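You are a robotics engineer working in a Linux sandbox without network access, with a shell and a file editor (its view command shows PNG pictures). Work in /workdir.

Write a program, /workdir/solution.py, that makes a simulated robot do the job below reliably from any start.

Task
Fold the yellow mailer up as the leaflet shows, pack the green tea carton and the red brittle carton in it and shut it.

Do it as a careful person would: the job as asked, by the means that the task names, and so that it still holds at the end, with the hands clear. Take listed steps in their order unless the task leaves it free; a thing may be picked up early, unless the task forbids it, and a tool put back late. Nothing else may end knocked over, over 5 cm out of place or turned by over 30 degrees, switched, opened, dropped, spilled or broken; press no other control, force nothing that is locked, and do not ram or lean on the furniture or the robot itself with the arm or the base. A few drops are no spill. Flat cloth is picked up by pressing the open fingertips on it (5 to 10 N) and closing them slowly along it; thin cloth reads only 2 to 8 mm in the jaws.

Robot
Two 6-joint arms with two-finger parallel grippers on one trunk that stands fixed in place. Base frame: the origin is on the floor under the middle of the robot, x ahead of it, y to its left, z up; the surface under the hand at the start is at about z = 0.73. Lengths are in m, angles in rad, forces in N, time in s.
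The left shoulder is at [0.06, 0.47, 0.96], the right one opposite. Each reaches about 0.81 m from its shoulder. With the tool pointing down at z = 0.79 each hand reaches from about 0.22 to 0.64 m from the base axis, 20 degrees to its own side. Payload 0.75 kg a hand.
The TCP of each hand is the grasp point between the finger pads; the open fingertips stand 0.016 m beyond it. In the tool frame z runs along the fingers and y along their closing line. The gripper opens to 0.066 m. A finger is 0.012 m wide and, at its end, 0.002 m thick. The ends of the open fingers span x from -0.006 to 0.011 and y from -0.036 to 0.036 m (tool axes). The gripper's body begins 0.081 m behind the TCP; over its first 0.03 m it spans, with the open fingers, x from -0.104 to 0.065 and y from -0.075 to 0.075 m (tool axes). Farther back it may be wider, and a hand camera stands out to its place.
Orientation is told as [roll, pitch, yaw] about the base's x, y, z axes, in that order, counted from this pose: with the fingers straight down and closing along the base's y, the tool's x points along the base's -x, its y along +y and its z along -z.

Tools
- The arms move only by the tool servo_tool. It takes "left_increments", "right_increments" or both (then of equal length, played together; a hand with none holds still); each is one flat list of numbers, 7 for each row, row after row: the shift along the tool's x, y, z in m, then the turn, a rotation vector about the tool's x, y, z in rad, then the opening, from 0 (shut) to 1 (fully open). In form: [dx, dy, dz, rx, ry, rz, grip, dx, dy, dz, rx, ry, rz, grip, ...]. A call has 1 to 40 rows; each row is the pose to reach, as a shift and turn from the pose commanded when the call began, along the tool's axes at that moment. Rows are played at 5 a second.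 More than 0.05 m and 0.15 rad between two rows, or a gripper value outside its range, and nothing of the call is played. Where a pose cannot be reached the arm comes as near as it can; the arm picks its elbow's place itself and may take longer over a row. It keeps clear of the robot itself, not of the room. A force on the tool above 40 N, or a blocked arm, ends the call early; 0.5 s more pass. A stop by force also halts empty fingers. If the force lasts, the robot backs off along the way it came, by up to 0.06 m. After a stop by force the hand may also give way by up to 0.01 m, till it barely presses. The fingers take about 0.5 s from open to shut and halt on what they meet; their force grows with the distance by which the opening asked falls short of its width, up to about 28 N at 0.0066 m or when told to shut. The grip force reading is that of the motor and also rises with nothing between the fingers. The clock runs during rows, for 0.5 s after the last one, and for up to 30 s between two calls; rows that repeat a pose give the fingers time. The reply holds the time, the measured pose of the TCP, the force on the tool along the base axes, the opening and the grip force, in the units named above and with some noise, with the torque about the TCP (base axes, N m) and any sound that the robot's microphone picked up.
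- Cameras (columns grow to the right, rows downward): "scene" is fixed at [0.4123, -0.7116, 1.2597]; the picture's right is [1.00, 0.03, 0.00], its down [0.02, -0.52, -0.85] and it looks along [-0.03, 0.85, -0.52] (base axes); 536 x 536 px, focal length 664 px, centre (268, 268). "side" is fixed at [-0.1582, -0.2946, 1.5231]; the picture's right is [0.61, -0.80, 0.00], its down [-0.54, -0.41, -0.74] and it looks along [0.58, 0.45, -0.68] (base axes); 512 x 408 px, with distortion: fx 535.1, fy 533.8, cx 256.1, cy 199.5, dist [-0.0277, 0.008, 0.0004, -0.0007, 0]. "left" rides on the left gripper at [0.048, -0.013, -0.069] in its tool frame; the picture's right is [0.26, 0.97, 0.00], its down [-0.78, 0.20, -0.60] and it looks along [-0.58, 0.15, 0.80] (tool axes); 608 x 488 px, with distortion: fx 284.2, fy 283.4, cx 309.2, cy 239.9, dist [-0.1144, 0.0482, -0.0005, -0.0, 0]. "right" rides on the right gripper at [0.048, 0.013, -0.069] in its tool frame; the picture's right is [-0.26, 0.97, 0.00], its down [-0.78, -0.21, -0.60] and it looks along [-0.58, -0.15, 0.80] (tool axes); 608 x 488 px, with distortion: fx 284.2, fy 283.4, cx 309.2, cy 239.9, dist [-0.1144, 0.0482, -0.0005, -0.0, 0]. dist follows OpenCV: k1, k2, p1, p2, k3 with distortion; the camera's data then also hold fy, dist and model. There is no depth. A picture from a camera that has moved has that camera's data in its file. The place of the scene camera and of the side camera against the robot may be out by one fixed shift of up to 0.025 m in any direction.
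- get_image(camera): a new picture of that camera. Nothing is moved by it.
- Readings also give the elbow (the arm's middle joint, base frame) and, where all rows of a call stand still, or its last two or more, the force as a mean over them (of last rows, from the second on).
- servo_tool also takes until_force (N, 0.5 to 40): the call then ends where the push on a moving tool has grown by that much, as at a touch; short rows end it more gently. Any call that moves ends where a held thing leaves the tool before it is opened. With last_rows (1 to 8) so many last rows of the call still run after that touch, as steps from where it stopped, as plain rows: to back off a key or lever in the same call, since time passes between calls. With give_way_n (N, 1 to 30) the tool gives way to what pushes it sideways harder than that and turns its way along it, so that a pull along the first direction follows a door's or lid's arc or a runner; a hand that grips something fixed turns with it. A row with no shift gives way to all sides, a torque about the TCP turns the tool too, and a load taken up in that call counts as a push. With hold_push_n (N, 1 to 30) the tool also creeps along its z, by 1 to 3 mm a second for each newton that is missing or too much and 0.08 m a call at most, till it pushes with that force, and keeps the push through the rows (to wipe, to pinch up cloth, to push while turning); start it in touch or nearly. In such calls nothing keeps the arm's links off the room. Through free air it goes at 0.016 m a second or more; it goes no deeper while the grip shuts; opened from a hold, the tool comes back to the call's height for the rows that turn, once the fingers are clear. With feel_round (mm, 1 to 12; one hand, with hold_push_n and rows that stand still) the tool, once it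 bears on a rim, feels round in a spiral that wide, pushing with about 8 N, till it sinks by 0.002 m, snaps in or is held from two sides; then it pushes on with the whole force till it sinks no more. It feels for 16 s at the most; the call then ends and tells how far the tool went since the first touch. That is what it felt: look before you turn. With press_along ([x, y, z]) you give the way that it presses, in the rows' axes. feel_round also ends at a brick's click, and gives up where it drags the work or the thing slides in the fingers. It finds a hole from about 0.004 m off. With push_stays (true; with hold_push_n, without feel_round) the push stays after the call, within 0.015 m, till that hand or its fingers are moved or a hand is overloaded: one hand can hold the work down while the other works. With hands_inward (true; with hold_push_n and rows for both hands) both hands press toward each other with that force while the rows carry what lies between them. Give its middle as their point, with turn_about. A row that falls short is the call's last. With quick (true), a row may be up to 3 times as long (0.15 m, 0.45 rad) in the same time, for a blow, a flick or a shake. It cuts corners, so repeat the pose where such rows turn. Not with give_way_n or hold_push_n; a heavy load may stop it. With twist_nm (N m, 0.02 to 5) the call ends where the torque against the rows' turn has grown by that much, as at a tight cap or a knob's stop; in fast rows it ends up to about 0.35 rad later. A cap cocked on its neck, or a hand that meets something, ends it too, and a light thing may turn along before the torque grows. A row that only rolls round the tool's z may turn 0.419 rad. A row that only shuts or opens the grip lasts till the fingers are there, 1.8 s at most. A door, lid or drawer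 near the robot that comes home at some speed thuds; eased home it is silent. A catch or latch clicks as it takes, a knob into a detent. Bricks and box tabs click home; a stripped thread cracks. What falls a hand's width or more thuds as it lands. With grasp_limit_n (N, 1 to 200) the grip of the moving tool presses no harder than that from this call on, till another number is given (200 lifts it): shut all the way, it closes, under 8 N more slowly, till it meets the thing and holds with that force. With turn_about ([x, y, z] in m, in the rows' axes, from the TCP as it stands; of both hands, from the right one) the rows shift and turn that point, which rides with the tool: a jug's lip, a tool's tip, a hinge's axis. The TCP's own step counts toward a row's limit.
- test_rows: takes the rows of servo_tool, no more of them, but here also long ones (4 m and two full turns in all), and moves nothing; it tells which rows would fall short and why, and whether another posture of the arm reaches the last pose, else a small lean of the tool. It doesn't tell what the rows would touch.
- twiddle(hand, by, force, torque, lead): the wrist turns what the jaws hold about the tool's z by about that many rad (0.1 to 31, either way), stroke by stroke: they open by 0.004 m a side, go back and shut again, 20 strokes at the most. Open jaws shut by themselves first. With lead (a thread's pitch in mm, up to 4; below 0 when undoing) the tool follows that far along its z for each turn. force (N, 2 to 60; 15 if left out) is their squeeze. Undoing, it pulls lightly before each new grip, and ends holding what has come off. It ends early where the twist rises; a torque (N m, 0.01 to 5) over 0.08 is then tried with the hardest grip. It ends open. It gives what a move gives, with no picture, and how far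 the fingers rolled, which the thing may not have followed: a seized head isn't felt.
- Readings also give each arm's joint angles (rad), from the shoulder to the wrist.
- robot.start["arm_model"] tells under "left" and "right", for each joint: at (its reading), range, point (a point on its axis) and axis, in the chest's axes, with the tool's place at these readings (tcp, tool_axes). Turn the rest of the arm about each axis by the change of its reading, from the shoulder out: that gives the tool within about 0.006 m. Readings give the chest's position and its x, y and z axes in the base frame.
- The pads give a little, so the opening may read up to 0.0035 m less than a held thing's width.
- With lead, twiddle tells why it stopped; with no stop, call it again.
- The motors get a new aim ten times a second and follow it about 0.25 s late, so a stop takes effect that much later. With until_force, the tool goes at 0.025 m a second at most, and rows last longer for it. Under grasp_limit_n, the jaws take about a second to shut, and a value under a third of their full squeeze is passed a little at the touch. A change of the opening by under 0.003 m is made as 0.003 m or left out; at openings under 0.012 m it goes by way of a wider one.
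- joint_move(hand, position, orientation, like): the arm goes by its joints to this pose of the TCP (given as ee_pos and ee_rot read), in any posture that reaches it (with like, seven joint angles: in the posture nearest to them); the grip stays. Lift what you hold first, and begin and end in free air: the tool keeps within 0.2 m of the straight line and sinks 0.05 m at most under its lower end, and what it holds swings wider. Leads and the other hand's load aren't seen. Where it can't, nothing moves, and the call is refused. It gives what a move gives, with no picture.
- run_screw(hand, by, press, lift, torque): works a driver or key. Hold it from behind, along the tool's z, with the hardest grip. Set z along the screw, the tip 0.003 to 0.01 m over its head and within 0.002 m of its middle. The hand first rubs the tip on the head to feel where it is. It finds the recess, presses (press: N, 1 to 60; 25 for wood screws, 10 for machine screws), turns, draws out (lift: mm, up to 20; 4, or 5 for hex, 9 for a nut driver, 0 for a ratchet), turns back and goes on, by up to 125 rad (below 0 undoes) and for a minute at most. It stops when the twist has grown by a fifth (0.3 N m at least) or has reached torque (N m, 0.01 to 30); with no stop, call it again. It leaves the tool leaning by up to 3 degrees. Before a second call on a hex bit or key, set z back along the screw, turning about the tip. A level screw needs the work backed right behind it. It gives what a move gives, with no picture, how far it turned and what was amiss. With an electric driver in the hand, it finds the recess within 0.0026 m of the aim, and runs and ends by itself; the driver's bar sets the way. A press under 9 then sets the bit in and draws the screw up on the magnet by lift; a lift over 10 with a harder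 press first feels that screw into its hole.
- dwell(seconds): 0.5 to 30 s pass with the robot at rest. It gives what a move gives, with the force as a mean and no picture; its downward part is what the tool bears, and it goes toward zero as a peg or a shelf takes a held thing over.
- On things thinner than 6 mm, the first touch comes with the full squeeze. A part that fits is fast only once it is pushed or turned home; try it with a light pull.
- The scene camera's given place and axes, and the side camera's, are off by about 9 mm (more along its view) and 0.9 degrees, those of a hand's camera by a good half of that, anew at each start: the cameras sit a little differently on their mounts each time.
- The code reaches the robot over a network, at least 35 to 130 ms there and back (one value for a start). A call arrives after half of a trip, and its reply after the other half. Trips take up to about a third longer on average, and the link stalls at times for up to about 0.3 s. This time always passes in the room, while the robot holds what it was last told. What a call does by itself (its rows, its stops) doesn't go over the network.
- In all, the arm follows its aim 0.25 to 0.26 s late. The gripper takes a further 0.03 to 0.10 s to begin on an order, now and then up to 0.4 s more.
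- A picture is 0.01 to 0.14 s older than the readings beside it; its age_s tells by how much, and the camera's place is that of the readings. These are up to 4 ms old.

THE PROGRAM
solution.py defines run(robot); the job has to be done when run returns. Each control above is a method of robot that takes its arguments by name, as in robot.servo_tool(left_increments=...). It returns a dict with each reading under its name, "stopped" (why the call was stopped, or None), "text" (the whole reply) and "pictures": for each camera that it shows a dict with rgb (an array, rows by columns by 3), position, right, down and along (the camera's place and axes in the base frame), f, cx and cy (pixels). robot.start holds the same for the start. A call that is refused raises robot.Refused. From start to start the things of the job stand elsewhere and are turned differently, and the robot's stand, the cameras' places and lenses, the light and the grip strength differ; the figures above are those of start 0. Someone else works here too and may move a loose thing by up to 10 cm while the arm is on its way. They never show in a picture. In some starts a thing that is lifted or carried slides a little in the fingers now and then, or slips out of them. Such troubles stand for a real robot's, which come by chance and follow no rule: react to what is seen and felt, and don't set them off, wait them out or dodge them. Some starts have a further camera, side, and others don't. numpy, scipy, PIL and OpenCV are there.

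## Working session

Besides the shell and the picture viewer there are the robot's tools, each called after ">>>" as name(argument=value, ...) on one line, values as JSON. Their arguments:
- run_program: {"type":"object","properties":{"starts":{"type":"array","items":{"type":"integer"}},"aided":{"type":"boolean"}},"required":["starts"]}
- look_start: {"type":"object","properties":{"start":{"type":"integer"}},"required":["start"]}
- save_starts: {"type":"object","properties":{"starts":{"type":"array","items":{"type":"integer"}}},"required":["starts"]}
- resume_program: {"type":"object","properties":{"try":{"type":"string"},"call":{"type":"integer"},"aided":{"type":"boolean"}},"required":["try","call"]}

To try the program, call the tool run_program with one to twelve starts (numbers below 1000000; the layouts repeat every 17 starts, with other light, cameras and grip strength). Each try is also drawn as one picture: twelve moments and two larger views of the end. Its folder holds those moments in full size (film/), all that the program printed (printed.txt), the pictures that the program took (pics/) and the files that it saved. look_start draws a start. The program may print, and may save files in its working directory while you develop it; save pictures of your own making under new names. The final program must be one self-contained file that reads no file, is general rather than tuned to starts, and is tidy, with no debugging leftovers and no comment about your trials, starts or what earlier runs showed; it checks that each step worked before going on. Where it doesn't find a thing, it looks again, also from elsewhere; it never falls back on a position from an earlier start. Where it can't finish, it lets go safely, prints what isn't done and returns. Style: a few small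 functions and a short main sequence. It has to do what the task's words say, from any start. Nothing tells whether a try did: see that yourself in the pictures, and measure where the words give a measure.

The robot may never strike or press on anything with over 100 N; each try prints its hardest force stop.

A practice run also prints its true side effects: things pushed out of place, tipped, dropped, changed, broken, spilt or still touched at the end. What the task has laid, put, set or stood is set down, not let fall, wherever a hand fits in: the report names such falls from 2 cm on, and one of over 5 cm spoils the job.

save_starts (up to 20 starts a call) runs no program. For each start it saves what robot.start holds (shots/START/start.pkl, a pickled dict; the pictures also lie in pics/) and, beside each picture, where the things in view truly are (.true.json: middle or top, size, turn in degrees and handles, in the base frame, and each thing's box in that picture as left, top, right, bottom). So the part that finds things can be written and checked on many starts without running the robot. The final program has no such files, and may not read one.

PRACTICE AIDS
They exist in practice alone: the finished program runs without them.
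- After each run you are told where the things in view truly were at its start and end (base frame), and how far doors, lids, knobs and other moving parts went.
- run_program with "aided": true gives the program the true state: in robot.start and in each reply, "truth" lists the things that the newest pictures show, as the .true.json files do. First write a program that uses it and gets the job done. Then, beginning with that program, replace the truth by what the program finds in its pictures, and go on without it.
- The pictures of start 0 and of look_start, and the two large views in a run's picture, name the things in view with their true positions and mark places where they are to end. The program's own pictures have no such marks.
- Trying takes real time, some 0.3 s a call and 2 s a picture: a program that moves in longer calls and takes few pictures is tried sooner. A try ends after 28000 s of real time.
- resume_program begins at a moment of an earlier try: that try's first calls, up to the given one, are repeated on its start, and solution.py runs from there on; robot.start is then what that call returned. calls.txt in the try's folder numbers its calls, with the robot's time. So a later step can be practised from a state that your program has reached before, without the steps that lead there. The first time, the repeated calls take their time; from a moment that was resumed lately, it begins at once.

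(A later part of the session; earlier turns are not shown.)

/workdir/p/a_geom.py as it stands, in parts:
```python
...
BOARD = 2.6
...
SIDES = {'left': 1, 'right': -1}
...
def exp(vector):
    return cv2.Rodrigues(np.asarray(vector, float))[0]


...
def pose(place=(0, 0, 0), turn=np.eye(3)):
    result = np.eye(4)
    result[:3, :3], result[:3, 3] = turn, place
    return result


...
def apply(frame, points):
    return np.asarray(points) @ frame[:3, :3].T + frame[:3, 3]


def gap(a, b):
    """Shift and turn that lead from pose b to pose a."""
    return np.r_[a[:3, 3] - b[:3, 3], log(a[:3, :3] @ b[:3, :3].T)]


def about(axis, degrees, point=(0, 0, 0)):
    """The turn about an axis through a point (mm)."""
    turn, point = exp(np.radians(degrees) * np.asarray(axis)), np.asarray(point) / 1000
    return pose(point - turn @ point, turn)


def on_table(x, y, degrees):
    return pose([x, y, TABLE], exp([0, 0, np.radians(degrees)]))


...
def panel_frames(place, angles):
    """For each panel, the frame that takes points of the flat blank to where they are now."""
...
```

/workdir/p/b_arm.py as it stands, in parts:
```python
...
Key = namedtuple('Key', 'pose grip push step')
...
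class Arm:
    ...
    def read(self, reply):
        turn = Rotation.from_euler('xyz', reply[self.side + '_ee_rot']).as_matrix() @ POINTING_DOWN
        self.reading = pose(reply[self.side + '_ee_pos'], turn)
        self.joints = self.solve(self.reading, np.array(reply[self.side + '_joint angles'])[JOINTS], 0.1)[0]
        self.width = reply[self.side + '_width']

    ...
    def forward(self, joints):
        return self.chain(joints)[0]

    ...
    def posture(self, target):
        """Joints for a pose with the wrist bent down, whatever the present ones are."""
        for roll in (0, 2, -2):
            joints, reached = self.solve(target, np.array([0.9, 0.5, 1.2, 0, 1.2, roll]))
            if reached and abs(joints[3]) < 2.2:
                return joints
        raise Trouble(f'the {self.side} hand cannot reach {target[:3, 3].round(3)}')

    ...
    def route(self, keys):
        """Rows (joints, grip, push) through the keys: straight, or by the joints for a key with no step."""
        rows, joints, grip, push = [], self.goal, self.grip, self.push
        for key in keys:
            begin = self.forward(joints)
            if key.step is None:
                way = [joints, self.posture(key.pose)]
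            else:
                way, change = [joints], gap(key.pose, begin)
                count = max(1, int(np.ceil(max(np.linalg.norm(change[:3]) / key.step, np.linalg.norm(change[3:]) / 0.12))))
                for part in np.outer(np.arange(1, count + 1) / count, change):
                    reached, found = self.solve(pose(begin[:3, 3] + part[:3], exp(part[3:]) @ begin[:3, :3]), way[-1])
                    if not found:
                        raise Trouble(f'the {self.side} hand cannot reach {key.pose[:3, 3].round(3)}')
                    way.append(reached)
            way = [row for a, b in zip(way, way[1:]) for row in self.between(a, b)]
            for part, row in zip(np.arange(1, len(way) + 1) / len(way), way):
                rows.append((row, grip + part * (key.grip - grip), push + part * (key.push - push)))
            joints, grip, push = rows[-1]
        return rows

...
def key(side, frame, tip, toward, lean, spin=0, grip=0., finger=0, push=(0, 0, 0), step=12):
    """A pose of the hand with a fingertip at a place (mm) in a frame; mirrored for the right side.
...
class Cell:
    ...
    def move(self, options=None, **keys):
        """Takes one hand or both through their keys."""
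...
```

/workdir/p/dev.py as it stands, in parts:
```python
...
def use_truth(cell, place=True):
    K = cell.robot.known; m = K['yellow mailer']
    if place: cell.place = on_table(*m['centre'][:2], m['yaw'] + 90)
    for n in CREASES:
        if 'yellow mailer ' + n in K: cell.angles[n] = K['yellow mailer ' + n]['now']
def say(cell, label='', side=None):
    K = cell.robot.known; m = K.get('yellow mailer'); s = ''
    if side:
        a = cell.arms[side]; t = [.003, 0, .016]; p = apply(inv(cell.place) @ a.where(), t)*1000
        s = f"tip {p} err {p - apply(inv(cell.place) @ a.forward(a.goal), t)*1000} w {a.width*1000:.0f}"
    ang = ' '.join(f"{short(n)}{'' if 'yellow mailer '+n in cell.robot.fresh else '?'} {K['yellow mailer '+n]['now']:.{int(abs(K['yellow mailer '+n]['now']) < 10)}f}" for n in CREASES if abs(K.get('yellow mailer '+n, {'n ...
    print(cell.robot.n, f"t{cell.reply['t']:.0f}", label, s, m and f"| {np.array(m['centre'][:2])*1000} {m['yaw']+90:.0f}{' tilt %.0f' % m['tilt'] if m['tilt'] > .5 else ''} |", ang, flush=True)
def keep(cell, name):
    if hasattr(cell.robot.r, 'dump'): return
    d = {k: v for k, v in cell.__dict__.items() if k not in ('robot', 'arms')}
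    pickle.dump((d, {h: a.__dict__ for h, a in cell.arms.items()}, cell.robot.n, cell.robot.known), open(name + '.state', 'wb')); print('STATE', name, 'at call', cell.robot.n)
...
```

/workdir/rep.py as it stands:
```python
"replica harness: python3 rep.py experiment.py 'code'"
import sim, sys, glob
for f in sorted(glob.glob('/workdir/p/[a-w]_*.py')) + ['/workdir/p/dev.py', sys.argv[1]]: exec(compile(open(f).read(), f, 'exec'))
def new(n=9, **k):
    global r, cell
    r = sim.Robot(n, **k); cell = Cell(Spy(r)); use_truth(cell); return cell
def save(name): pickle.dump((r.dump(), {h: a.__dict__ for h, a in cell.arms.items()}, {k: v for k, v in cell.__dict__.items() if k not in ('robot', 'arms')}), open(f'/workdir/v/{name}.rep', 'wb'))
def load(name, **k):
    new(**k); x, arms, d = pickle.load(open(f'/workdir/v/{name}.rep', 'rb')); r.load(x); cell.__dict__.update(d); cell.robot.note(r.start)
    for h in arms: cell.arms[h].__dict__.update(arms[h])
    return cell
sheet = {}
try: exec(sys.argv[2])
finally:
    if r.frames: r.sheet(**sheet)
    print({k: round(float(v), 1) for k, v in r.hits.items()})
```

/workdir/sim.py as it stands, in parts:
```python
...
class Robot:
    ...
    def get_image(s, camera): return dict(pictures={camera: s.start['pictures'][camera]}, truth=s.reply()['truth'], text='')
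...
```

```bash
cd /workdir && cat > p/f_fold.py <<'E'


# ---------------------------------------------------------------- folding

UP = np.array([0., 0., 1.])
SPRING_BACK = 25


def swung(panel, point, angles):
    """Where a point of the flat blank (mm) lies in the mailer's frame at these crease angles."""
    return apply(panel_frames(np.eye(4), angles)[panel], np.array(point) / 1000) * 1000


def away(cell, side, distance=0.06):
    """The key that draws a hand straight back along its fingers."""
    arm = cell.arms[side]
    return Key(arm.forward(arm.goal) @ pose((0, 0, -distance)), arm.grip, np.zeros(3), 0.03)


def press(cell, side, x, y, toward, lean, spin, grip=0., force=22):
    """Keys that hold the blank down with the fingertips."""
    def at(height, **more):
        return key(side, cell.place, (x, y + (height - BOARD) * np.tan(np.radians(lean)) / 2, height), toward, lean, spin, grip, **more)
    return [at(90, step=None), at(12, step=30), at(BOARD, step=5), at(BOARD, push=-UP * force / 2), at(BOARD, push=-UP * force)]


def drag(cell, target, spin, x):
    """Slides the blank over the table under the open fingertips."""
    def at(place, height, **more):
        return key('left', place, (x, 0, height), -90, 0, spin, 1, **more)
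    here = cell.place
    cell.move(left=[at(here, 110, step=None), at(here, 12, step=30), at(here, BOARD, step=5), at(here, BOARD, push=-UP * 7),
                    at(target, BOARD, push=-UP * 7, step=10), at(target, BOARD, push=-UP * 7), at(target, BOARD), at(target, 110, step=30)])
    cell.place = target


def pry(cell, side, edge, hinge, toward, spin, angle, force=7):
    """Bends a flat flap up by pushing on its cut edge with one fingertip."""
    edge, hinge = np.array([*edge, 0.]), np.array([*hinge, 0.])
    length = np.linalg.norm(edge - hinge)
    out = (edge - hinge) / length

    def at(tip, push=(0, 0, 0), step=5):
        return key(side, cell.place, tip, toward, 10, spin, 1, 1, push, step)
    way = [at(edge + out * 18 + UP * 70, step=None), at(edge + out * 16 + UP * 4, step=20), at(edge + out * 6, step=3),
           at(edge + out, -out * 2 - UP * 1.5, 2), at(edge + out, -out * force * 0.6 - UP * 1.5),
           at(edge + out, -out * force - UP * 1.5), at(edge + out, -out * force)]
    for turn in np.radians(np.linspace(0, angle, angle // 4 + 1)[1:]):
        along = out * np.cos(turn) + UP * np.sin(turn)
        tip = hinge + along * (length + 1)
        way.append(at(tip, -along * force))
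    cell.move(**{side: way + [at(tip, -along * force / 2), at(tip), at(tip + along * 30, step=15)]})


def swing_lid(cell, angle, enter=True):
    def at(wall, y, lean, z=0., lid=None, step=14):
        angles = {'back wall': wall, 'lid': min(10, wall / 4) if lid is None else lid}
        return key('left', panel_frames(cell.place, angles)['lid'], (160, y, z), -95, lean, 180, 1, 1, step=step)
    way = [at(0, 175, 55, 50, step=None), at(0, 150, 55, 4), at(0, 104, 55, 3, step=8), at(10, 92, 62, step=8), at(22, 80, 74), at(38, 70, 86)]
    way += [at(wall, 70, 88) for wall in np.linspace(38, angle, 8)[1:]] + [at(angle, 70, 88)]
    way += [at(angle - SPRING_BACK, 70, 88, -15, 0), at(angle - SPRING_BACK, 175, 88, -15, 0, step=30)]
    cell.move(left=way)


def push_front_wall(cell, angle):
    def at(wall, z=0., step=8, r=50):
        return key('left', cell.place, swung('front wall', (-56.5 - r, 25, z), {'front wall': wall}), 0, 10, 180, 1, 1, step=step)
    now = cell.angles['front wall']
    way = [at(now, -6, r=85, step=20), at(now, -8, r=66)] + [at(wall, r=np.interp(wall, (now, 80), (62, 50))) for wall in np.linspace(now, angle, 9)] + [at(angle)]
    cell.move(left=way + [at(angle - SPRING_BACK, -12), at(angle - SPRING_BACK, -12, r=100, step=25)])


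def push_ear(cell, side, end, angle):
    wall, ear, sign = end + ' wall', f'left {end} ear', 1 if end == 'back' else -1

    def at(turn, z=0., step=10, out=0):
        tip = swung(ear, (sign * 80, 130, z), {wall: cell.angles[wall], ear: turn})
        return key(side, cell.place, tip + (0, out, 0), -90, 58, 180, step=step)
    now = cell.angles[f'{side} {end} ear']
    way = [at(now, -18, None, 45), at(now, -18, 20)] + [at(turn, np.interp(turn, (0, 90), (-6, 0))) for turn in np.linspace(now, angle, 9)[1:]]
    cell.move(**{side: way + [at(angle), at(angle, out=75, step=25)]})


def chain_point(outer, top, reach, z=0.):
    angles = {'left outer wall': outer, 'left wall top': top / 2, 'left inner wall': top / 2}
    return swung('left inner wall', (0, 165 + reach, z), angles)


def raise_side(cell, side):
    def at(tip, step=14):
        return key(side, cell.place, tip, -90, 50, 180, 1, 1, step=step)
    top = cell.angles[side + ' wall top'] + cell.angles[side + ' inner wall']
    way = [at((0, 245, 50), None), at((0, 242, 4)), at((0, 212, 4), 8)]
    way += [at(chain_point(outer, top + min(outer, 22), 50)) for outer in np.linspace(5, 95, 10)]
    way += [at(chain_point(95, top + 45, 50)), at(chain_point(62, top, 50, -12), 25), at(chain_point(62, top, 50, -12) + (0, 30, 40), 25)]
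    cell.move(**{side: way})


def roll_side(cell, side):
    def at(tip, lean, grip=1., step=10, finger=-1):
        return key(side, cell.place, tip + np.array([-15, 0, 0]), -90, lean, 0, grip, finger, step=step)
    outer, top = cell.angles[side + ' outer wall'], cell.angles[side + ' wall top'] + cell.angles[side + ' inner wall']
    start = chain_point(outer, top, 50, -18)
    way = [at(start + UP * 50, 12, step=None), at(start, 12, step=20), at(chain_point((outer + 90) / 2, top + 12, 50, -2), 12)]
    way += [at(chain_point(90, turn, 50, -1), 12) for turn in np.linspace(top + 24, 90, 5)]
    cell.move(**{side: way}); say(cell, 'flat', side)
    way = []
    for turn in np.linspace(90, 180, 10)[1:]:
        tip, lean = chain_point(90, turn, 50), np.interp(turn, (90, 150), (12, 0))
        way.append(at(tip, lean, min(1, (97 - tip[1]) / 66 / np.cos(np.radians(lean))), step=6))
    cell.move(**{side: way}); say(cell, 'down', side)
    middle = np.array([0, 89.8, 15])
    cell.move(**{side: [at(middle, 0, grip, finger=0) for grip in (0.1, 0, 0, 0)]}); say(cell, 'squeeze', side)
    cell.move(**{side: [at(middle, 0, 0.45, finger=0)] * 2 + [at(middle + UP * 100, 0, 0.45, 25, 0)]}); say(cell, 'out', side)
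E
cat > p/x4.py <<'E'


def look(cell, label='look', cams=('scene', 'left', 'right')):
    for c in cams: cell.robot.get_image(camera=c)
    use_truth(cell); say(cell, label)
def s1(cell):
    drag(cell, on_table(0.33, 0.09, 0), 180, 30); look(cell, 'dragged', ('scene',))
    cell.move(right=press(cell, 'right', 180, 115, -60, 38, 90)); say(cell, 'hold', 'right')
    pry(cell, 'left', (187, 138), (187, 82), -90, 180, 48); look(cell, 'wing')
    cell.move(right=[away(cell, 'right')] + press(cell, 'right', -30, 65, -65, 42, 90)); say(cell, 'hold', 'right'); keep(cell, 'wing')
def s2(cell):
    swing_lid(cell, 112); look(cell, 'lid'); keep(cell, 'lid')
def s3(cell):
    cell.move(right=[away(cell, 'right', .12)], left=[key('left', cell.place, (-15, 170, 130), -90, 10, 180, 1, step=None)])
    drag(cell, on_table(0.36, 0.09, 0), 0, -12); look(cell, 'dragged')
    cell.move(left=[key('left', cell.place, (-130, 25, 100), 0, 10, 180, 1, 1, step=None)])
    cell.move(right=press(cell, 'right', -5, 45, -90, 45, 0)); say(cell, 'hold', 'right')
    pry(cell, 'left', (-121, -25), (-56.5, -25), 0, 180, 64); look(cell, 'front'); keep(cell, 'front')
def s4(cell):
    push_front_wall(cell, 112); look(cell, 'front'); keep(cell, 'walls')
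def s5(cell, side):
    for end in ('front', 'back'): push_ear(cell, side, end, 114); say(cell, end, side)
    look(cell, 'ears'); keep(cell, side + '_ears')
def s6(cell, side):
    cell.move(**{side: [key(side, cell.place, (0, 240, 100), -90, 30, 180, 1, 1, step=25)]})
    pry(cell, side, (0, 228.4), (0, 162), -90, 180, 72); look(cell, 'pried')
    raise_side(cell, side); look(cell, 'raised'); keep(cell, side + '_raised')
def s7(cell, side):
    roll_side(cell, side); look(cell, 'rolled'); keep(cell, side + '_done')
E
python3 rep.py p/x4.py "
new(); sheet.update(views=[(-170, 25), (90, 10)], span=.3, centre=(.06, 0, .09))
s1(cell); r.film(1); s2(cell); save('lid')"
```

```text
2 t6 dragged  | [329.1  90.2] 11 | 
3 t12 hold tip [88.  28.3 82.3] err [-92.  143.3  79.7] w -3 | [329.1  90.2] 11 | 
7 t19 wing  | [387.   55.6] 8 | LBE 0.9
{'base/left finger-1': 15.8, 'left rail/right finger1': 81.6, 'left cam/right finger1': 52.4, 'left rail/right cam': 58.0, 'left finger-1/right finger1': 22.4, 'back wall/right finger1': 46.3, 'back wall/right finger-1': 46.5}Traceback (most recent call last):
  File "/workdir/rep.py", line 13, in <module>
    try: exec(sys.argv[2])
         ~~~~^^^^^^^^^^^^^
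  File "<string>", line 3, in <module>
  File "p/x4.py", line 10, in s1
    cell.move(right=[away(cell, 'right')] + press(cell, 'right', -30, 65, -65, 42, 90)); say(cell, 'hold', 'right'); keep(cell, 'wing')
    ~~~~~~~~~^^^^^^^^^^^^^^^^^^^^^^^^^^^^^^^^^^^^^^^^^^^^^^^^^^^^^^^^^^^^^^^^^^^^^^^^^^
  File "/workdir/p/b_arm.py", line 158, in move
    self.reply = self.robot.servo_tool(**rows, **(options or {}))
                 ~~~~~~~~~~~~~~~~~~~~~^^^^^^^^^^^^^^^^^^^^^^^^^^^
  File "/workdir/p/dev.py", line 12, in f
    r = getattr(s.r, k)(**kw); s.n += 1; s.note(r)
  File "/workdir/sim.py", line 118, in servo_tool
    if np.linalg.norm(e[:3]) > .05 or np.linalg.norm(e[3:]) > (.419 if roll else .15): raise Refused(f'step {e}')
                                                                                       ^^^^^^^^^^^^^^^^^^^^^^^^^^
sim.Refused: step [-0.  -0.   0.1  0.  -0.1 -0. ]
```

View /workdir/v/s.png

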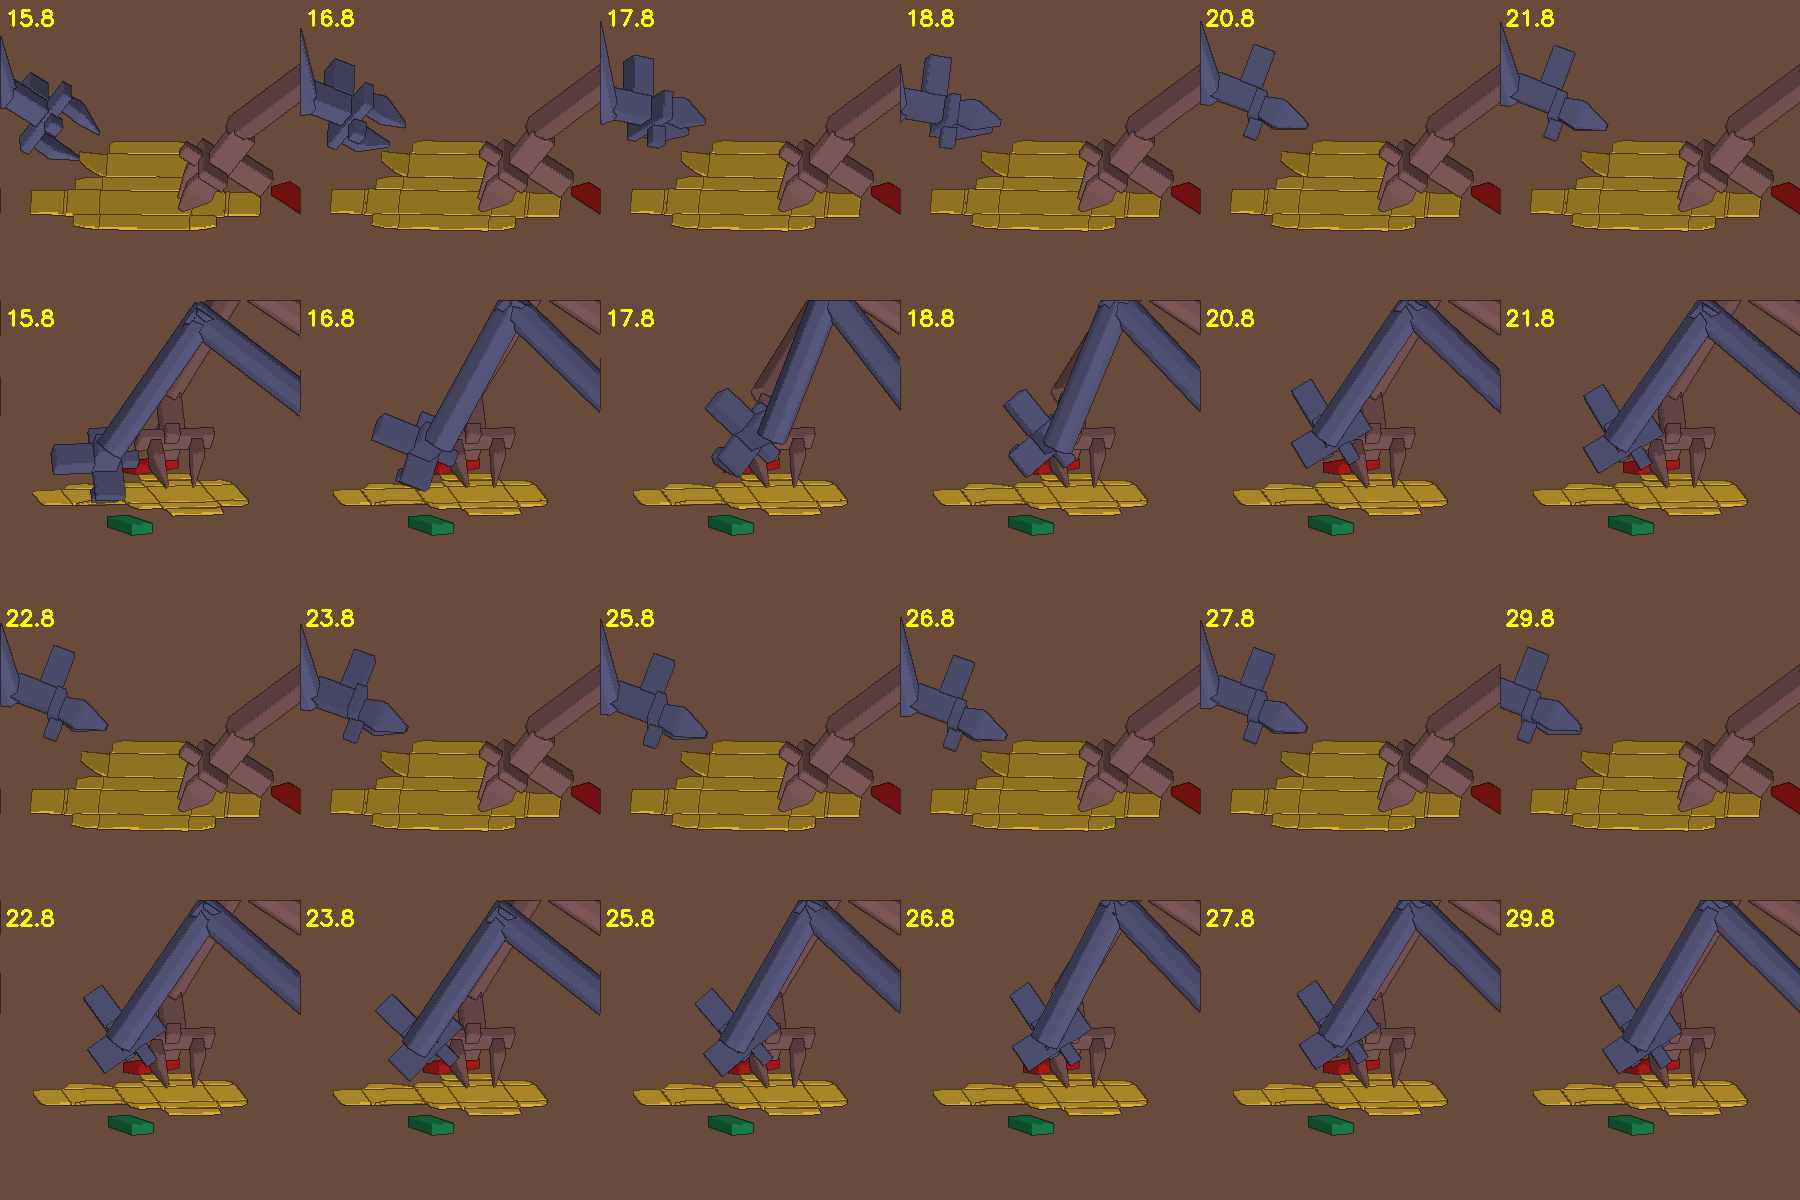

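```bash
cd /workdir && python3 - <<'E'
import re
s=open('p/b_arm.py').read()
s=s.replace("""                count = max(1, int(np.ceil(max(np.linalg.norm(change[:3]) / key.step, np.linalg.norm(change[3:]) / 0.12))))
""","""                sizes = np.linalg.norm([change[:3] / key.step, change[3:] / 0.12, (key.push - push) / 8], axis=1)
                count = max(1, int(np.ceil(sizes.max())))
""")
open('p/b_arm.py','w').write(s)
s=open('p/f_fold.py').read()
a=s.index('def away'); b=s.index('def pry')
s=s[:a]+'''def away(cell, side, distance=0.06):
    """Keys that ease a hand's push and draw it straight back along its fingers."""
    arm = cell.arms[side]
    here = arm.forward(arm.goal)
    return [Key(here @ pose((0, 0, -back)), arm.grip, np.zeros(3), 0.03) for back in (0, distance)]


def press(cell, side, x, y, toward, lean, spin, grip=0., force=22):
    """Keys that hold the blank down with the fingertips."""
    def at(height, **more):
        return key(side, cell.place, (x, y + (height - BOARD) * np.tan(np.radians(lean)) / 2, height), toward, lean, spin, grip, **more)
    return [at(90, step=None), at(12, step=30), at(BOARD, step=5), at(BOARD, push=-UP * force)]


def drag(cell, target, x):
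    """Slides the blank over the table under the fingertips of both hands."""
    def at(side, place, height, push=(0, 0, 0), step=12):
        tip = apply(place, np.array([x, SIDES[side] * 130, height]) / 1000)
        return key(side, pose(tip), (0, 0, 0), -90, 25 if side == 'left' else 42, 180, push=push, step=step)
    here = cell.place
    cell.move(**{side: [at(side, here, 90, step=None)] for side in SIDES})
    ways = {side: [at(side, here, 14, step=38), at(side, here, BOARD, step=4), at(side, here, BOARD, -UP * 7)] for side in SIDES}
    for side, way in ways.items():
        shift = (at(side, target, 0).pose - at(side, here, 0).pose)[:3, 3] * (1, SIDES[side], 1)
        pull = 2.5 * shift / max(np.linalg.norm(shift), 0.01) - UP * 7
        for part in np.linspace(0, 1, 13)[1:]:
            change = part * gap(target, here)
            way.append(at(side, pose(here[:3, 3] + change[:3], exp(change[3:]) @ here[:3, :3]), BOARD, pull, 30))
        way += [way[-1], at(side, target, BOARD, -UP * 4), at(side, target, BOARD), at(side, target, 90, step=30)]
    cell.move(**ways)
    cell.place = target


'''+s[b:]
open('p/f_fold.py','w').write(s)
s=open('p/x4.py').read()
s=s.replace("0), 180, 30)","0), 25)").replace("[away(cell, 'right')]","away(cell, 'right')").replace("cell.move(right=[away(cell, 'right', .12)], left=[key('left', cell.place, (-15, 170, 130), -90, 10, 180, 1, step=None)])","cell.move(right=away(cell, 'right', .12))").replace("0), 0, -12)","0), 0)")
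open('p/x4.py','w').write(s)
s=open('rep.py').read()
s=s.replace("    if r.frames: r.sheet(**sheet)\n","    if r.frames: r.sheet(**sheet)\n    else: cv2.imwrite('/workdir/v/s.png', np.zeros((8, 8, 3), 'u1'))\n")
open('rep.py','w').write(s)
E
python3 rep.py p/x4.py "
new(); sheet.update(views=[(-170, 25), (90, 10)], span=.3, centre=(.06, 0, .09), n=250)
s1(cell); r.film(1); s2(cell); save('lid')"
```

```text
3 t9 dragged  | [333.   90.3] 2 | 
4 t15 hold tip [ 181.1 -114.8    5.2] err [1.1 0.2 2.6] w -2 | [333.4  90.6] 2 | 
8 t22 wing  | [333.5  90.5] 2 | LLW 23
9 t27 hold tip [-29.2 -64.3   5.7] err [0.8 0.7 3.1] w -2 | [333.7  91.9] 2 | LLW 23
{'left outer wall/left finger1': 7.5, 'left outer wall/left finger-1': 9.2, 'right outer wall/right finger1': 8.1, 'right outer wall/right finger-1': 3.5, 'right lid wing/right finger1': 13.4, 'right lid wing/right finger-1': 13.4, 'table/left finger1': 8.6, 'left lid wing/left finger1': 6.8, 'base/right finger1': 6.6, 'base/right finger-1': 6.6}Traceback (most recent call last):
  File "/workdir/rep.py", line 13, in <module>
    try: exec(sys.argv[2])
         ~~~~^^^^^^^^^^^^^
  File "<string>", line 3, in <module>
  File "p/x4.py", line 12, in s2
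    swing_lid(cell, 112); look(cell, 'lid'); keep(cell, 'lid')
    ~~~~~~~~~^^^^^^^^^^^
  File "/workdir/p/f_fold.py", line 72, in swing_lid
    cell.move(left=way)
    ~~~~~~~~~^^^^^^^^^^
  File "/workdir/p/b_arm.py", line 154, in move
    routes = {side: self.arms[side].route(way) for side, way in keys.items()}
                    ~~~~~~~~~~~~~~~~~~~~~^^^^^
  File "/workdir/p/b_arm.py", line 97, in route
    raise Trouble(f'the {self.side} hand cannot reach {key.pose[:3, 3].round(3)}')
Trouble: the left hand cannot reach [0.3 0.2 0.8]
```

```bash
cd /workdir && python3 rep.py p/x4.py "
new(place=(.33,.09,0)); a = cell.arms['left']; a.limits[:,5] = [-9,9]
for spin in (180, 0):
  q = None
  for wall, y, lean in [(0,104,55),(10,92,62),(22,80,74),(38,70,86),(60,70,88),(80,70,88),(100,70,88),(115,70,88)]:
    k = key('left', panel_frames(cell.place, {'back wall': wall, 'lid': min(10, wall/4)})['lid'], (160, y, 0), -95, lean, spin, 1, 1)
    q = a.posture(k.pose) if q is None else a.solve(k.pose, q)[0]; print(wall, np.degrees(q))
"
```

```text
0 [ 15.   49.7  89.7  71.7  58.2 -41. ]
10 [ 15.3  46.2  98.   85.2  57.6 -62.7]
22 [ 14.5  46.8 103.   96.8  67.  -87.2]
38 [  14.4   48.   105.6   99.7   78.1 -111.5]
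60 [  15.8   43.2  115.9  103.    79.3 -139.7]
80 [  18.    41.1  125.1  108.3   80.4 -167.1]
100 [  20.6   43.3  131.7  113.8   83.9 -195.7]
115 [  22.6   48.   134.2  117.3   88.  -217.2]
0 [  15.1   48.9   91.5   72.5   57.7 -222.1]
10 [  15.4   45.8   99.5   86.1   57.4 -244. ]
22 [  14.7   46.7  104.2   97.5   67.  -268.5]
38 [  14.5   48.4  106.3  100.1   78.3 -292.7]
60 [  15.8   44.1  116.   103.3   79.6 -320.7]
80 [  17.9   42.3  124.7  108.4   80.8 -347.9]
100 [  20.4   44.6  130.9  113.6   84.2 -376.1]
115 [  22.2   49.1  133.1  116.8   88.1 -397.2]
{}
```

```bash
cd /workdir && python3 - <<'E'
s=open('p/f_fold.py').read()
s=s.replace("""        return key('left', panel_frames(cell.place, angles)['lid'], (160, y, z), -95, lean, 180, 1, 1, step=step)
""","""        frame = cell.place @ pose(swung('lid', (160, y, z), angles) / 1000) @ about((0, -1, 0), min(1.2 * wall, 78))
        return key('left', frame, (0, 0, 0), -95, lean, 180, 1, 1, step=step)
""")
open('p/f_fold.py','w').write(s)
E
python3 rep.py p/x4.py "
new(); sheet.update(views=[(-170, 25), (90, 10)], span=.3, centre=(.06, 0, .09), n=250)
s1(cell); r.film(1); s2(cell); save('lid')"
```

```text
3 t9 dragged  | [333.   90.3] 2 | 
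4 t15 hold tip [ 181.1 -114.8    5.2] err [1.1 0.2 2.6] w -2 | [333.4  90.6] 2 | 
8 t22 wing  | [333.5  90.5] 2 | LLW 23
9 t27 hold tip [-29.2 -64.3   5.7] err [0.8 0.7 3.1] w -2 | [333.7  91.9] 2 | LLW 23
14 t39 lid  | [335.4  91.5] 1 | BW 93 lid 1.3 LLW 23 RLW -0.8
{'left outer wall/left finger1': 7.5, 'left outer wall/left finger-1': 9.2, 'right outer wall/right finger1': 8.1, 'right outer wall/right finger-1': 3.5, 'right lid wing/right finger1': 13.4, 'right lid wing/right finger-1': 13.4, 'table/left finger1': 8.6, 'left lid wing/left finger1': 6.8, 'base/right finger1': 11.9, 'base/right finger-1': 12.0, 'lid/left finger1': 2.3, 'right rail/right lid wing': 1.2, 'right cam/right lid wing': 0.3}
```

View /workdir/v/s.png

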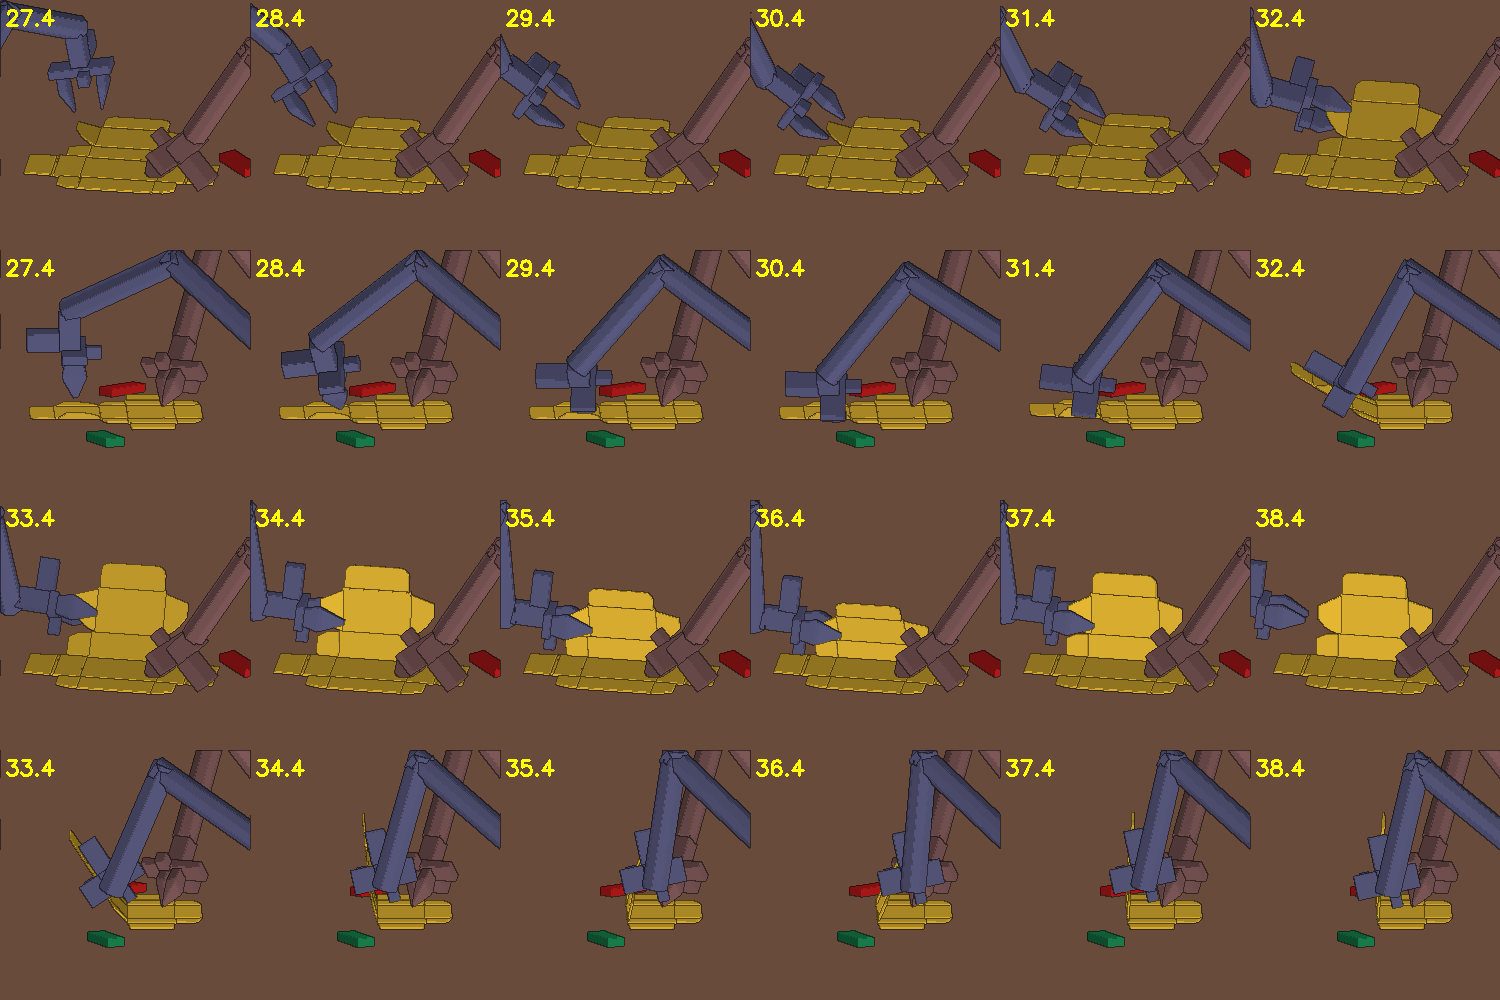

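```bash
cd /workdir && sed -i 's/swing_lid(cell, 112)/swing_lid(cell, 105)/' p/x4.py && python3 rep.py p/x4.py "
new(); sheet.update(views=[(-170, 25), (90, 10)], span=.3, centre=(.0, 0, .09), n=250)
s1(cell); s2(cell); save('lid'); r.hits.clear(); s3(cell); s4(cell); save('walls'); print(r.hits); r.hits.clear(); s5(cell, 'left'); save('ears'); s6(cell, 'left'); save('raised'); r.film(1); s7(cell, 'left'); save('left')"
```

```text
3 t9 dragged  | [333.   90.3] 2 | 
4 t15 hold tip [ 181.1 -114.8    5.2] err [1.1 0.2 2.6] w -2 | [333.4  90.6] 2 | 
8 t22 wing  | [333.5  90.5] 2 | LLW 23
9 t27 hold tip [-29.2 -64.3   5.7] err [0.8 0.7 3.1] w -2 | [333.7  91.9] 2 | LLW 23
14 t39 lid  | [335.4  91.4] 1 | BW 84 lid 0.6 LLW 23
20 t51 dragged  | [359.1  90.1] 0 | BW 84 lid 0.6 LLW 23
22 t63 hold tip [ -4.9 -45.5   3.2] err [ 0.1 -0.5  0.6] w -2 | [359.4  90.7] 0 | BW 84 lid 0.6 LLW 23
26 t70 front  | [359.8  91. ] 0 | FW 37 BW 84 lid 0.6 LLW 23
30 t78 front  | [359.9  91.1] 0 | FW 85 BW 84 lid 0.6 LLW 23
{'base/right finger1': np.float64(9.571572738845814), 'base/right finger-1': np.float64(10.78863731809849), 'right outer wall/right finger1': np.float64(6.684890424030656), 'left outer wall/left finger1': np.float64(6.00155627236475), 'left outer wall/left finger-1': np.float64(7.7326176726197895), 'right outer wall/right finger-1': np.float64(5.554947766330868), 'table/left finger1': np.float64(10.85728236198525), 'front wall/left finger1': np.float64(6.1434130217712655), 'front wall/right finger-1': np.float64(1.6142976109886142)}
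32 t88 front tip [-21.6 149.8  28. ] err [ 0.  -0.1 -0. ] w -2 | [367.5  84.8] 6 | FW 58 BW 84 lid 0.6 LFE 74 LLW 23
33 t94 back tip [ 22.2 149.8  28.7] err [ 0.  -0.1 -0. ] w -2 | [367.3  84.9] 6 | FW 58 BW 82 LFE 74 LBE 85 LLW 23
36 t94 ears  | [367.3  84.9] 6 | FW 58 BW 82 LFE 74 LBE 85 LLW 23
41 t104 pried  | [366.7  85. ] 6 | FW 58 BW 82 LFE 75 LBE 85 LOW 44 LWT 0.6 LIW -22 LLW 23
46 t114 raised  | [366.3  85.2] 6 | FW 57 BW 82 lid -0.8 LFE 75 LBE 85 LOW 67 LWT 2.9 LIW -22 LLW 23
48 t125 flat tip [-14.4  70.8  67.4] err [ 0.6 -0.4  0.9] w 66 | [366.   85.4] 6 | FW 58 BW 82 lid -0.8 LFE 89 LBE 88 LOW 86 LWT 57 LIW 34 LLW 23
49 t128 down tip [-12.6  88.1  21.4] err [ 2.4 -3.5  5. ] w 13 | [366.   85.3] 6 | FW 60 BW 82 lid -0.8 LFE 90 LBE 89 LOW 90 LWT 46 LIW 127 LLW 23
50 t130 squeeze tip [-11.5  91.9  19.5] err [3.5 2.1 4.5] w 7 | [365.9  86. ] 6 | FW 63 BW 80 lid -0.9 LFE 90 LBE 89 LOW 89 LWT 57 LIW 124 LLW 23
51 t132 out tip [-14.5  90.2 114.9] err [ 0.5  0.4 -0.1] w 30 | [365.8  86.1] 6 | FW 63 BW 82 lid -0.8 LFE 88 LBE 89 LOW 88 LWT 35 LIW 107 LLW 23
54 t132 rolled  | [365.8  86.1] 6 | FW 63 BW 82 lid -0.8 LFE 88 LBE 89 LOW 88 LWT 35 LIW 107 LLW 23
{'base/right finger1': 18.6, 'base/right finger-1': 20.6, 'front wall/left finger-1': 2.4, 'left front ear/left finger-1': 20.7, 'left front ear/left finger1': 23.2, 'left back ear/left finger-1': 0.6, 'left back ear/left finger1': 1.0, 'left rail/left lid wing': 2.3, 'table/left finger1': 11.8, 'left inner wall/left finger1': 38.6, 'left wall top/left finger-1': 0.2, 'left inner wall/left finger-1': 0.4, 'left outer wall/left finger-1': 42.6}
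```

```bash
cd /workdir && python3 - <<'E'
s=open('p/f_fold.py').read()
s=s.replace("""    def at(turn, z=0., step=10, out=0):
        tip = swung(ear, (sign * 80, 130, z), {wall: cell.angles[wall], ear: turn})
        return key(side, cell.place, tip + (0, out, 0), -90, 58, 180, step=step)
""","""    def at(turn, z=0., step=10, shift=(0, 0, 0)):
        tip = swung(ear, (sign * 82, 133, z), {wall: cell.angles[wall], ear: turn})
        return key(side, cell.place, tip + shift, -90, 58, 180 - 10 * (1 + sign), step=step)
""")
s=s.replace("way = [at(now, -18, None, 45), at(now, -18, 20)]","way = [at(now, -18, None, (0, 60, 70)), at(now, -18, 30, (0, 25, 0)), at(now, -18, 15)]").replace("at(angle, out=75, step=25)","at(angle, 0, 25, (0, 60, 5)), at(angle, 0, 35, (0, 110, 60))")
s=s.replace("""           at(edge + out, -out * 2 - UP * 1.5, 2), at(edge + out, -out * force * 0.6 - UP * 1.5),
           at(edge + out, -out * force - UP * 1.5), at(edge + out, -out * force)]""","""           at(edge + out, -out * 2 - UP, 2), at(edge + out, -out * first - UP), at(edge + out, -out * first)]""")
s=s.replace("angle, force=7)","angle, first=7, force=7)").replace("way.append(at(tip, -along * force))","way.append(at(tip, -along * np.interp(turn, (0, 0.25), (first, force))))")
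open('p/f_fold.py','w').write(s)
s=open('p/x4.py').read()
s=s.replace("-90, 180, 72)","-90, 180, 72, 4, 6)").replace("-90, 180, 48)","-90, 180, 44)").replace("press(cell, 'right', -5, 45","press(cell, 'right', 2, 45").replace("-30, 65, -65, 42, 90)","-35, 70, -65, 45, -90)")
open('p/x4.py','w').write(s)
E
python3 rep.py p/x4.py "
new(); sheet.update(views=[(-170, 25), (90, 10)], span=.3, centre=(.0, 0, .09), n=250)
s1(cell); s2(cell); save('lid'); s3(cell); s4(cell); save('walls'); s5(cell, 'left'); save('ears'); s6(cell, 'left'); save('raised'); r.film(1); s7(cell, 'left'); save('left')"
```

```text
3 t9 dragged  | [333.   90.3] 2 | 
4 t15 hold tip [ 181.1 -114.8    5.2] err [1.1 0.2 2.6] w -2 | [333.4  90.6] 2 | 
8 t22 wing  | [333.5  90.5] 2 | LLW 19
10 t31 hold tip [-33.8 -68.8   6.6] err [1.2 1.2 4. ] w -2 | [334.   92.6] 2 | LLW 19
15 t43 lid  | [335.3  92.2] 1 | BW 84 lid 0.6 LLW 19
21 t55 dragged  | [358.8  89.9] 0 | BW 84 lid 0.6 LLW 19
23 t67 hold tip [  9.6 -46.1   6.3] err [ 7.6 -1.1  3.7] w -2 | [356.1  97.8] 1 tilt 4 | BW 77 LOW -1.3 LLW 19 RFE 4.1 RBE -3.8 ROW 4.4
27 t74 front  | [357.3  98.5] 0 | FW 43 BW 77 LLW 19 RFE 0.9 RBE -8.9
31 t81 front  | [357.2  98.5] -0 | FW 86 BW 77 LLW 19 RFE 1.0 RBE -8.8
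33 t92 front tip [-18.4 183.6  89.2] err [ 0.  -0.1 -0.1] w -2 | [357.   98.6] -0 | FW 86 BW 78 LFE 94 LLW 19 RFE 1.0 RBE -8.7
34 t99 back tip [ 23.2 183.6  94.7] err [ 0.  -0.1 -0.1] w -2 | [356.9  98.7] -0 | FW 86 BW 77 lid -1.1 LFE 94 LBE 90 LLW 19 RFE 1.0 RBE -8.5
37 t99 ears  | [356.9  98.7] -0 | FW 86 BW 77 lid -1.1 LFE 94 LBE 90 LLW 19 RFE 1.0 RBE -8.5
42 t109 pried  | [356.9  98.5] -0 | FW 86 BW 78 lid -1.1 LFE 94 LBE 90 LWT 0.7 LIW 33 LLW 19 RFE 1.0 RBE -8.6
47 t120 raised  | [356.8  98.6] -0 | FW 86 BW 78 lid -1.1 LFE 94 LBE 90 LOW 67 LWT 14 LIW 35 LLW 19 RFE 1.0 RBE -8.5
49 t129 flat tip [-15.3  69.9  67.4] err [-0.3 -1.4  0.9] w 66 | [356.7  98.7] -0 | FW 86 BW 78 lid -1.1 LFE 94 LBE 90 LOW 83 LWT 39 LIW 56 LLW 19 RFE 1.0 RBE -8.4
50 t133 down tip [-13.6  89.8  17.9] err [ 1.4 -1.8  1.5] w 12 | [356.7  98.7] -0 | FW 86 BW 79 lid -1.1 LFE 89 LBE 90 LOW 89 LWT 78 LIW 100 LLW 19 RFE 1.0 RBE -9.7
51 t134 squeeze tip [-13.6  90.8  17.6] err [1.4 1.  2.6] w 8 | [356.6  98.6] -0 | FW 86 BW 79 lid -1.1 LFE 89 LBE 89 LOW 89 LWT 78 LIW 103 LLW 19 RFE 1.0 RBE -9.8
52 t136 out tip [-14.8  90.  114.9] err [ 0.2  0.2 -0.1] w 30 | [356.6  98.7] -0 | FW 86 BW 79 lid -1.1 LFE 92 LBE 88 LOW 85 LWT 54 LIW 79 LLW 19 RFE 1.0 RBE -9.5
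55 t136 rolled  | [356.6  98.7] -0 | FW 86 BW 79 lid -1.1 LFE 92 LBE 88 LOW 85 LWT 54 LIW 79 LLW 19 RFE 1.0 RBE -9.5
{'left outer wall/left finger1': 7.5, 'left outer wall/left finger-1': 15.2, 'right outer wall/right finger1': 8.1, 'right outer wall/right finger-1': 3.5, 'right lid wing/right finger1': 13.4, 'right lid wing/right finger-1': 13.4, 'left lid wing/left finger1': 6.8, 'table/left finger1': 3.3, 'base/right finger1': 14.9, 'base/right finger-1': 16.7, 'lid/left finger1': 2.0, 'right cam/right back ear': 17.0, 'front wall/left finger1': 6.9, 'left front ear/left finger-1': 2.3, 'left front ear/left finger1': 1.1, 'left back ear/left finger-1': 0.8, 'left back ear/left finger1': 1.1, 'left rail/left lid wing': 2.8, 'left inner wall/left finger1': 13.5}
```

```bash
cd /workdir && cat > clear.py <<'E'
import mujoco, itertools
def clearance(side, k, states, other=None):
    a = cell.arms[side]
    try: q = a.posture(k.pose)
    except Trouble: return -99, 'reach', None
    m = r.m; d = mujoco.MjData(m); d.qpos[:] = r.d.qpos; d.qpos[r.qi[side]] = q
    for f in (1, -1): d.joint(f'{side} f{f}').qpos = k.grip*.033
    H = [m.geom(f'{side} {n}').id for n in ('rail', 'motor', 'block', 'cam', 'finger1', 'finger-1', 'fore')]; best = (99, '')
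    for st in states:
        d.qpos[r.ci] = np.radians([st.get(n, 0) for n in r.names]); mujoco.mj_kinematics(m, d)
        for g in H:
            for n in r.names + ['shelf'] + ([] if 'finger' in m.geom(g).name else ['table']):
                if 'finger' in m.geom(g).name and abs(st.get(n, 0)) < 1 and ('wall' in n) and ('left' in n or 'right' in n or n == 'front wall') and not st.get(n.split()[0]+' outer wall'): continue
                x = mujoco.mj_geomDistance(m, d, g, m.geom(n).id, .06, None)*1000
                if x < best[0]: best = (x, m.geom(g).name + '/' + n)
    return best[0], best[1], np.degrees(q)
def search(side, xs, ys, tow, leans, spins, states, n=12, z=2.6, grip=0):
    R = []
    for p in itertools.product(xs, ys, tow, leans, spins):
        c, w, q = clearance(side, key(side, cell.place, (p[0], p[1], z), *p[2:], grip), states)
        if q is not None and abs(q[4]) > 20 and abs(q[5]) < 168 and q[2] > 22: R.append((c, p, w, q))
    for x in sorted(R, key=lambda x: -x[0])[:n]: print('%.0f' % x[0], *x[1:])
E
python3 rep.py clear.py "
new(place=(.36,.09,0))
print('B'); search('right', (-10,0,10), (45,60,75), (-100,-90,-80,-70), (20,30,40,48), (-120,-90,-60,-30,0,30,60,90,180), [{'back wall':92,'front wall':116},{'back wall':90,'front wall':85}])
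print('A'); search('right', (-45,-35), (60,80), (-90,-70,-50,-30), (25,35,45), (-120,-90,-60,-30,0,30,60,90,135,180), [{'back wall':b,'lid':10} for b in (90,105,118)])
"
```

```text
B
4 (10, 75, -90, 48, 0) right cam/right back ear [ 46.6  48.4  94.   92.3  30.7 145. ]
0 (10, 75, -100, 48, 180) right rail/right lid wing [ 43.9  51.6  86.4  77.2  39.3 -28.6]
0 (0, 60, -90, 48, 180) right rail/lid [ 48.3  49.4  91.6  91.1  29.7 -32.2]
0 (0, 75, -100, 40, 0) right cam/lid [ 47.3  48.7  87.2  63.6  34.8 165.9]
0 (0, 75, -100, 48, 180) right block/right lid wing [ 44.7  50.6  88.6  79.2  38.5 -30.3]
0 (0, 75, -90, 40, 180) right rail/right outer wall [ 48.8  47.   91.2  70.3  26.8 -12.1]
0 (0, 75, -90, 48, -90) right finger1/front wall [  47.4   47.7   95.    93.4   30.2 -125.5]
0 (0, 75, -90, 48, 180) right rail/right wall top [ 47.   48.1  94.8  93.2  30.6 -35.8]
0 (10, 60, -90, 48, 180) right rail/right front ear [ 47.3  50.2  89.7  88.4  30.3 -29.9]
0 (10, 75, -100, 40, 0) right finger1/back wall [ 46.4  49.6  85.1  61.9  35.8 167.2]
0 (10, 75, -100, 48, 30) right motor/right lid wing [ 44.2  51.   88.   78.7  38.8 119.8]
0 (10, 75, -90, 30, 0) right block/right front ear [  50.8   47.6   83.9   38.9   30.1 -160.1]
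A
9 (-45, 60, -30, 45, 180) right finger-1/right front ear [  73.5   46.3   96.6  -87.9   29.1 -148.6]
5 (-35, 80, -30, 45, -30) right finger1/right front ear [ 71.9  44.8  99.7 -92.2  28.2  64.9]
3 (-35, 80, -30, 45, 135) right finger-1/right front ear [ 71.7  44.7 101.  -94.6  28.1 -97.6]
2 (-45, 80, -30, 45, -30) right finger1/right front ear [ 73.2  44.5 100.5 -92.   29.   65.8]
1 (-45, 80, -30, 45, 90) right block/table [ 73.2  44.6 101.5 -93.9  29.1 -52. ]
0 (-45, 80, -30, 45, 135) right finger-1/right front ear [ 73.   44.4 101.8 -94.3  28.9 -96.7]
0 (-45, 60, -30, 45, -120) right finger1/lid [ 73.5  46.3  96.  -86.8  29.1 150.1]
0 (-45, 60, -30, 45, -60) right rail/shelf [ 73.8  46.5  95.4 -85.9  29.4  89.4]
0 (-45, 60, -30, 45, -30) right rail/right lid wing [ 73.9  46.6  95.3 -85.9  29.5  59.5]
0 (-45, 60, -30, 45, 90) right motor/shelf [ 74.   46.7  96.3 -87.8  29.5 -58.3]
0 (-45, 60, -30, 45, 135) right block/shelf [  73.7   46.4   96.7  -88.2   29.3 -103. ]
0 (-45, 80, -30, 35, -120) right block/tuck flap [ 70.2  43.1  96.2 -61.3  24.9 123.5]
{}
```

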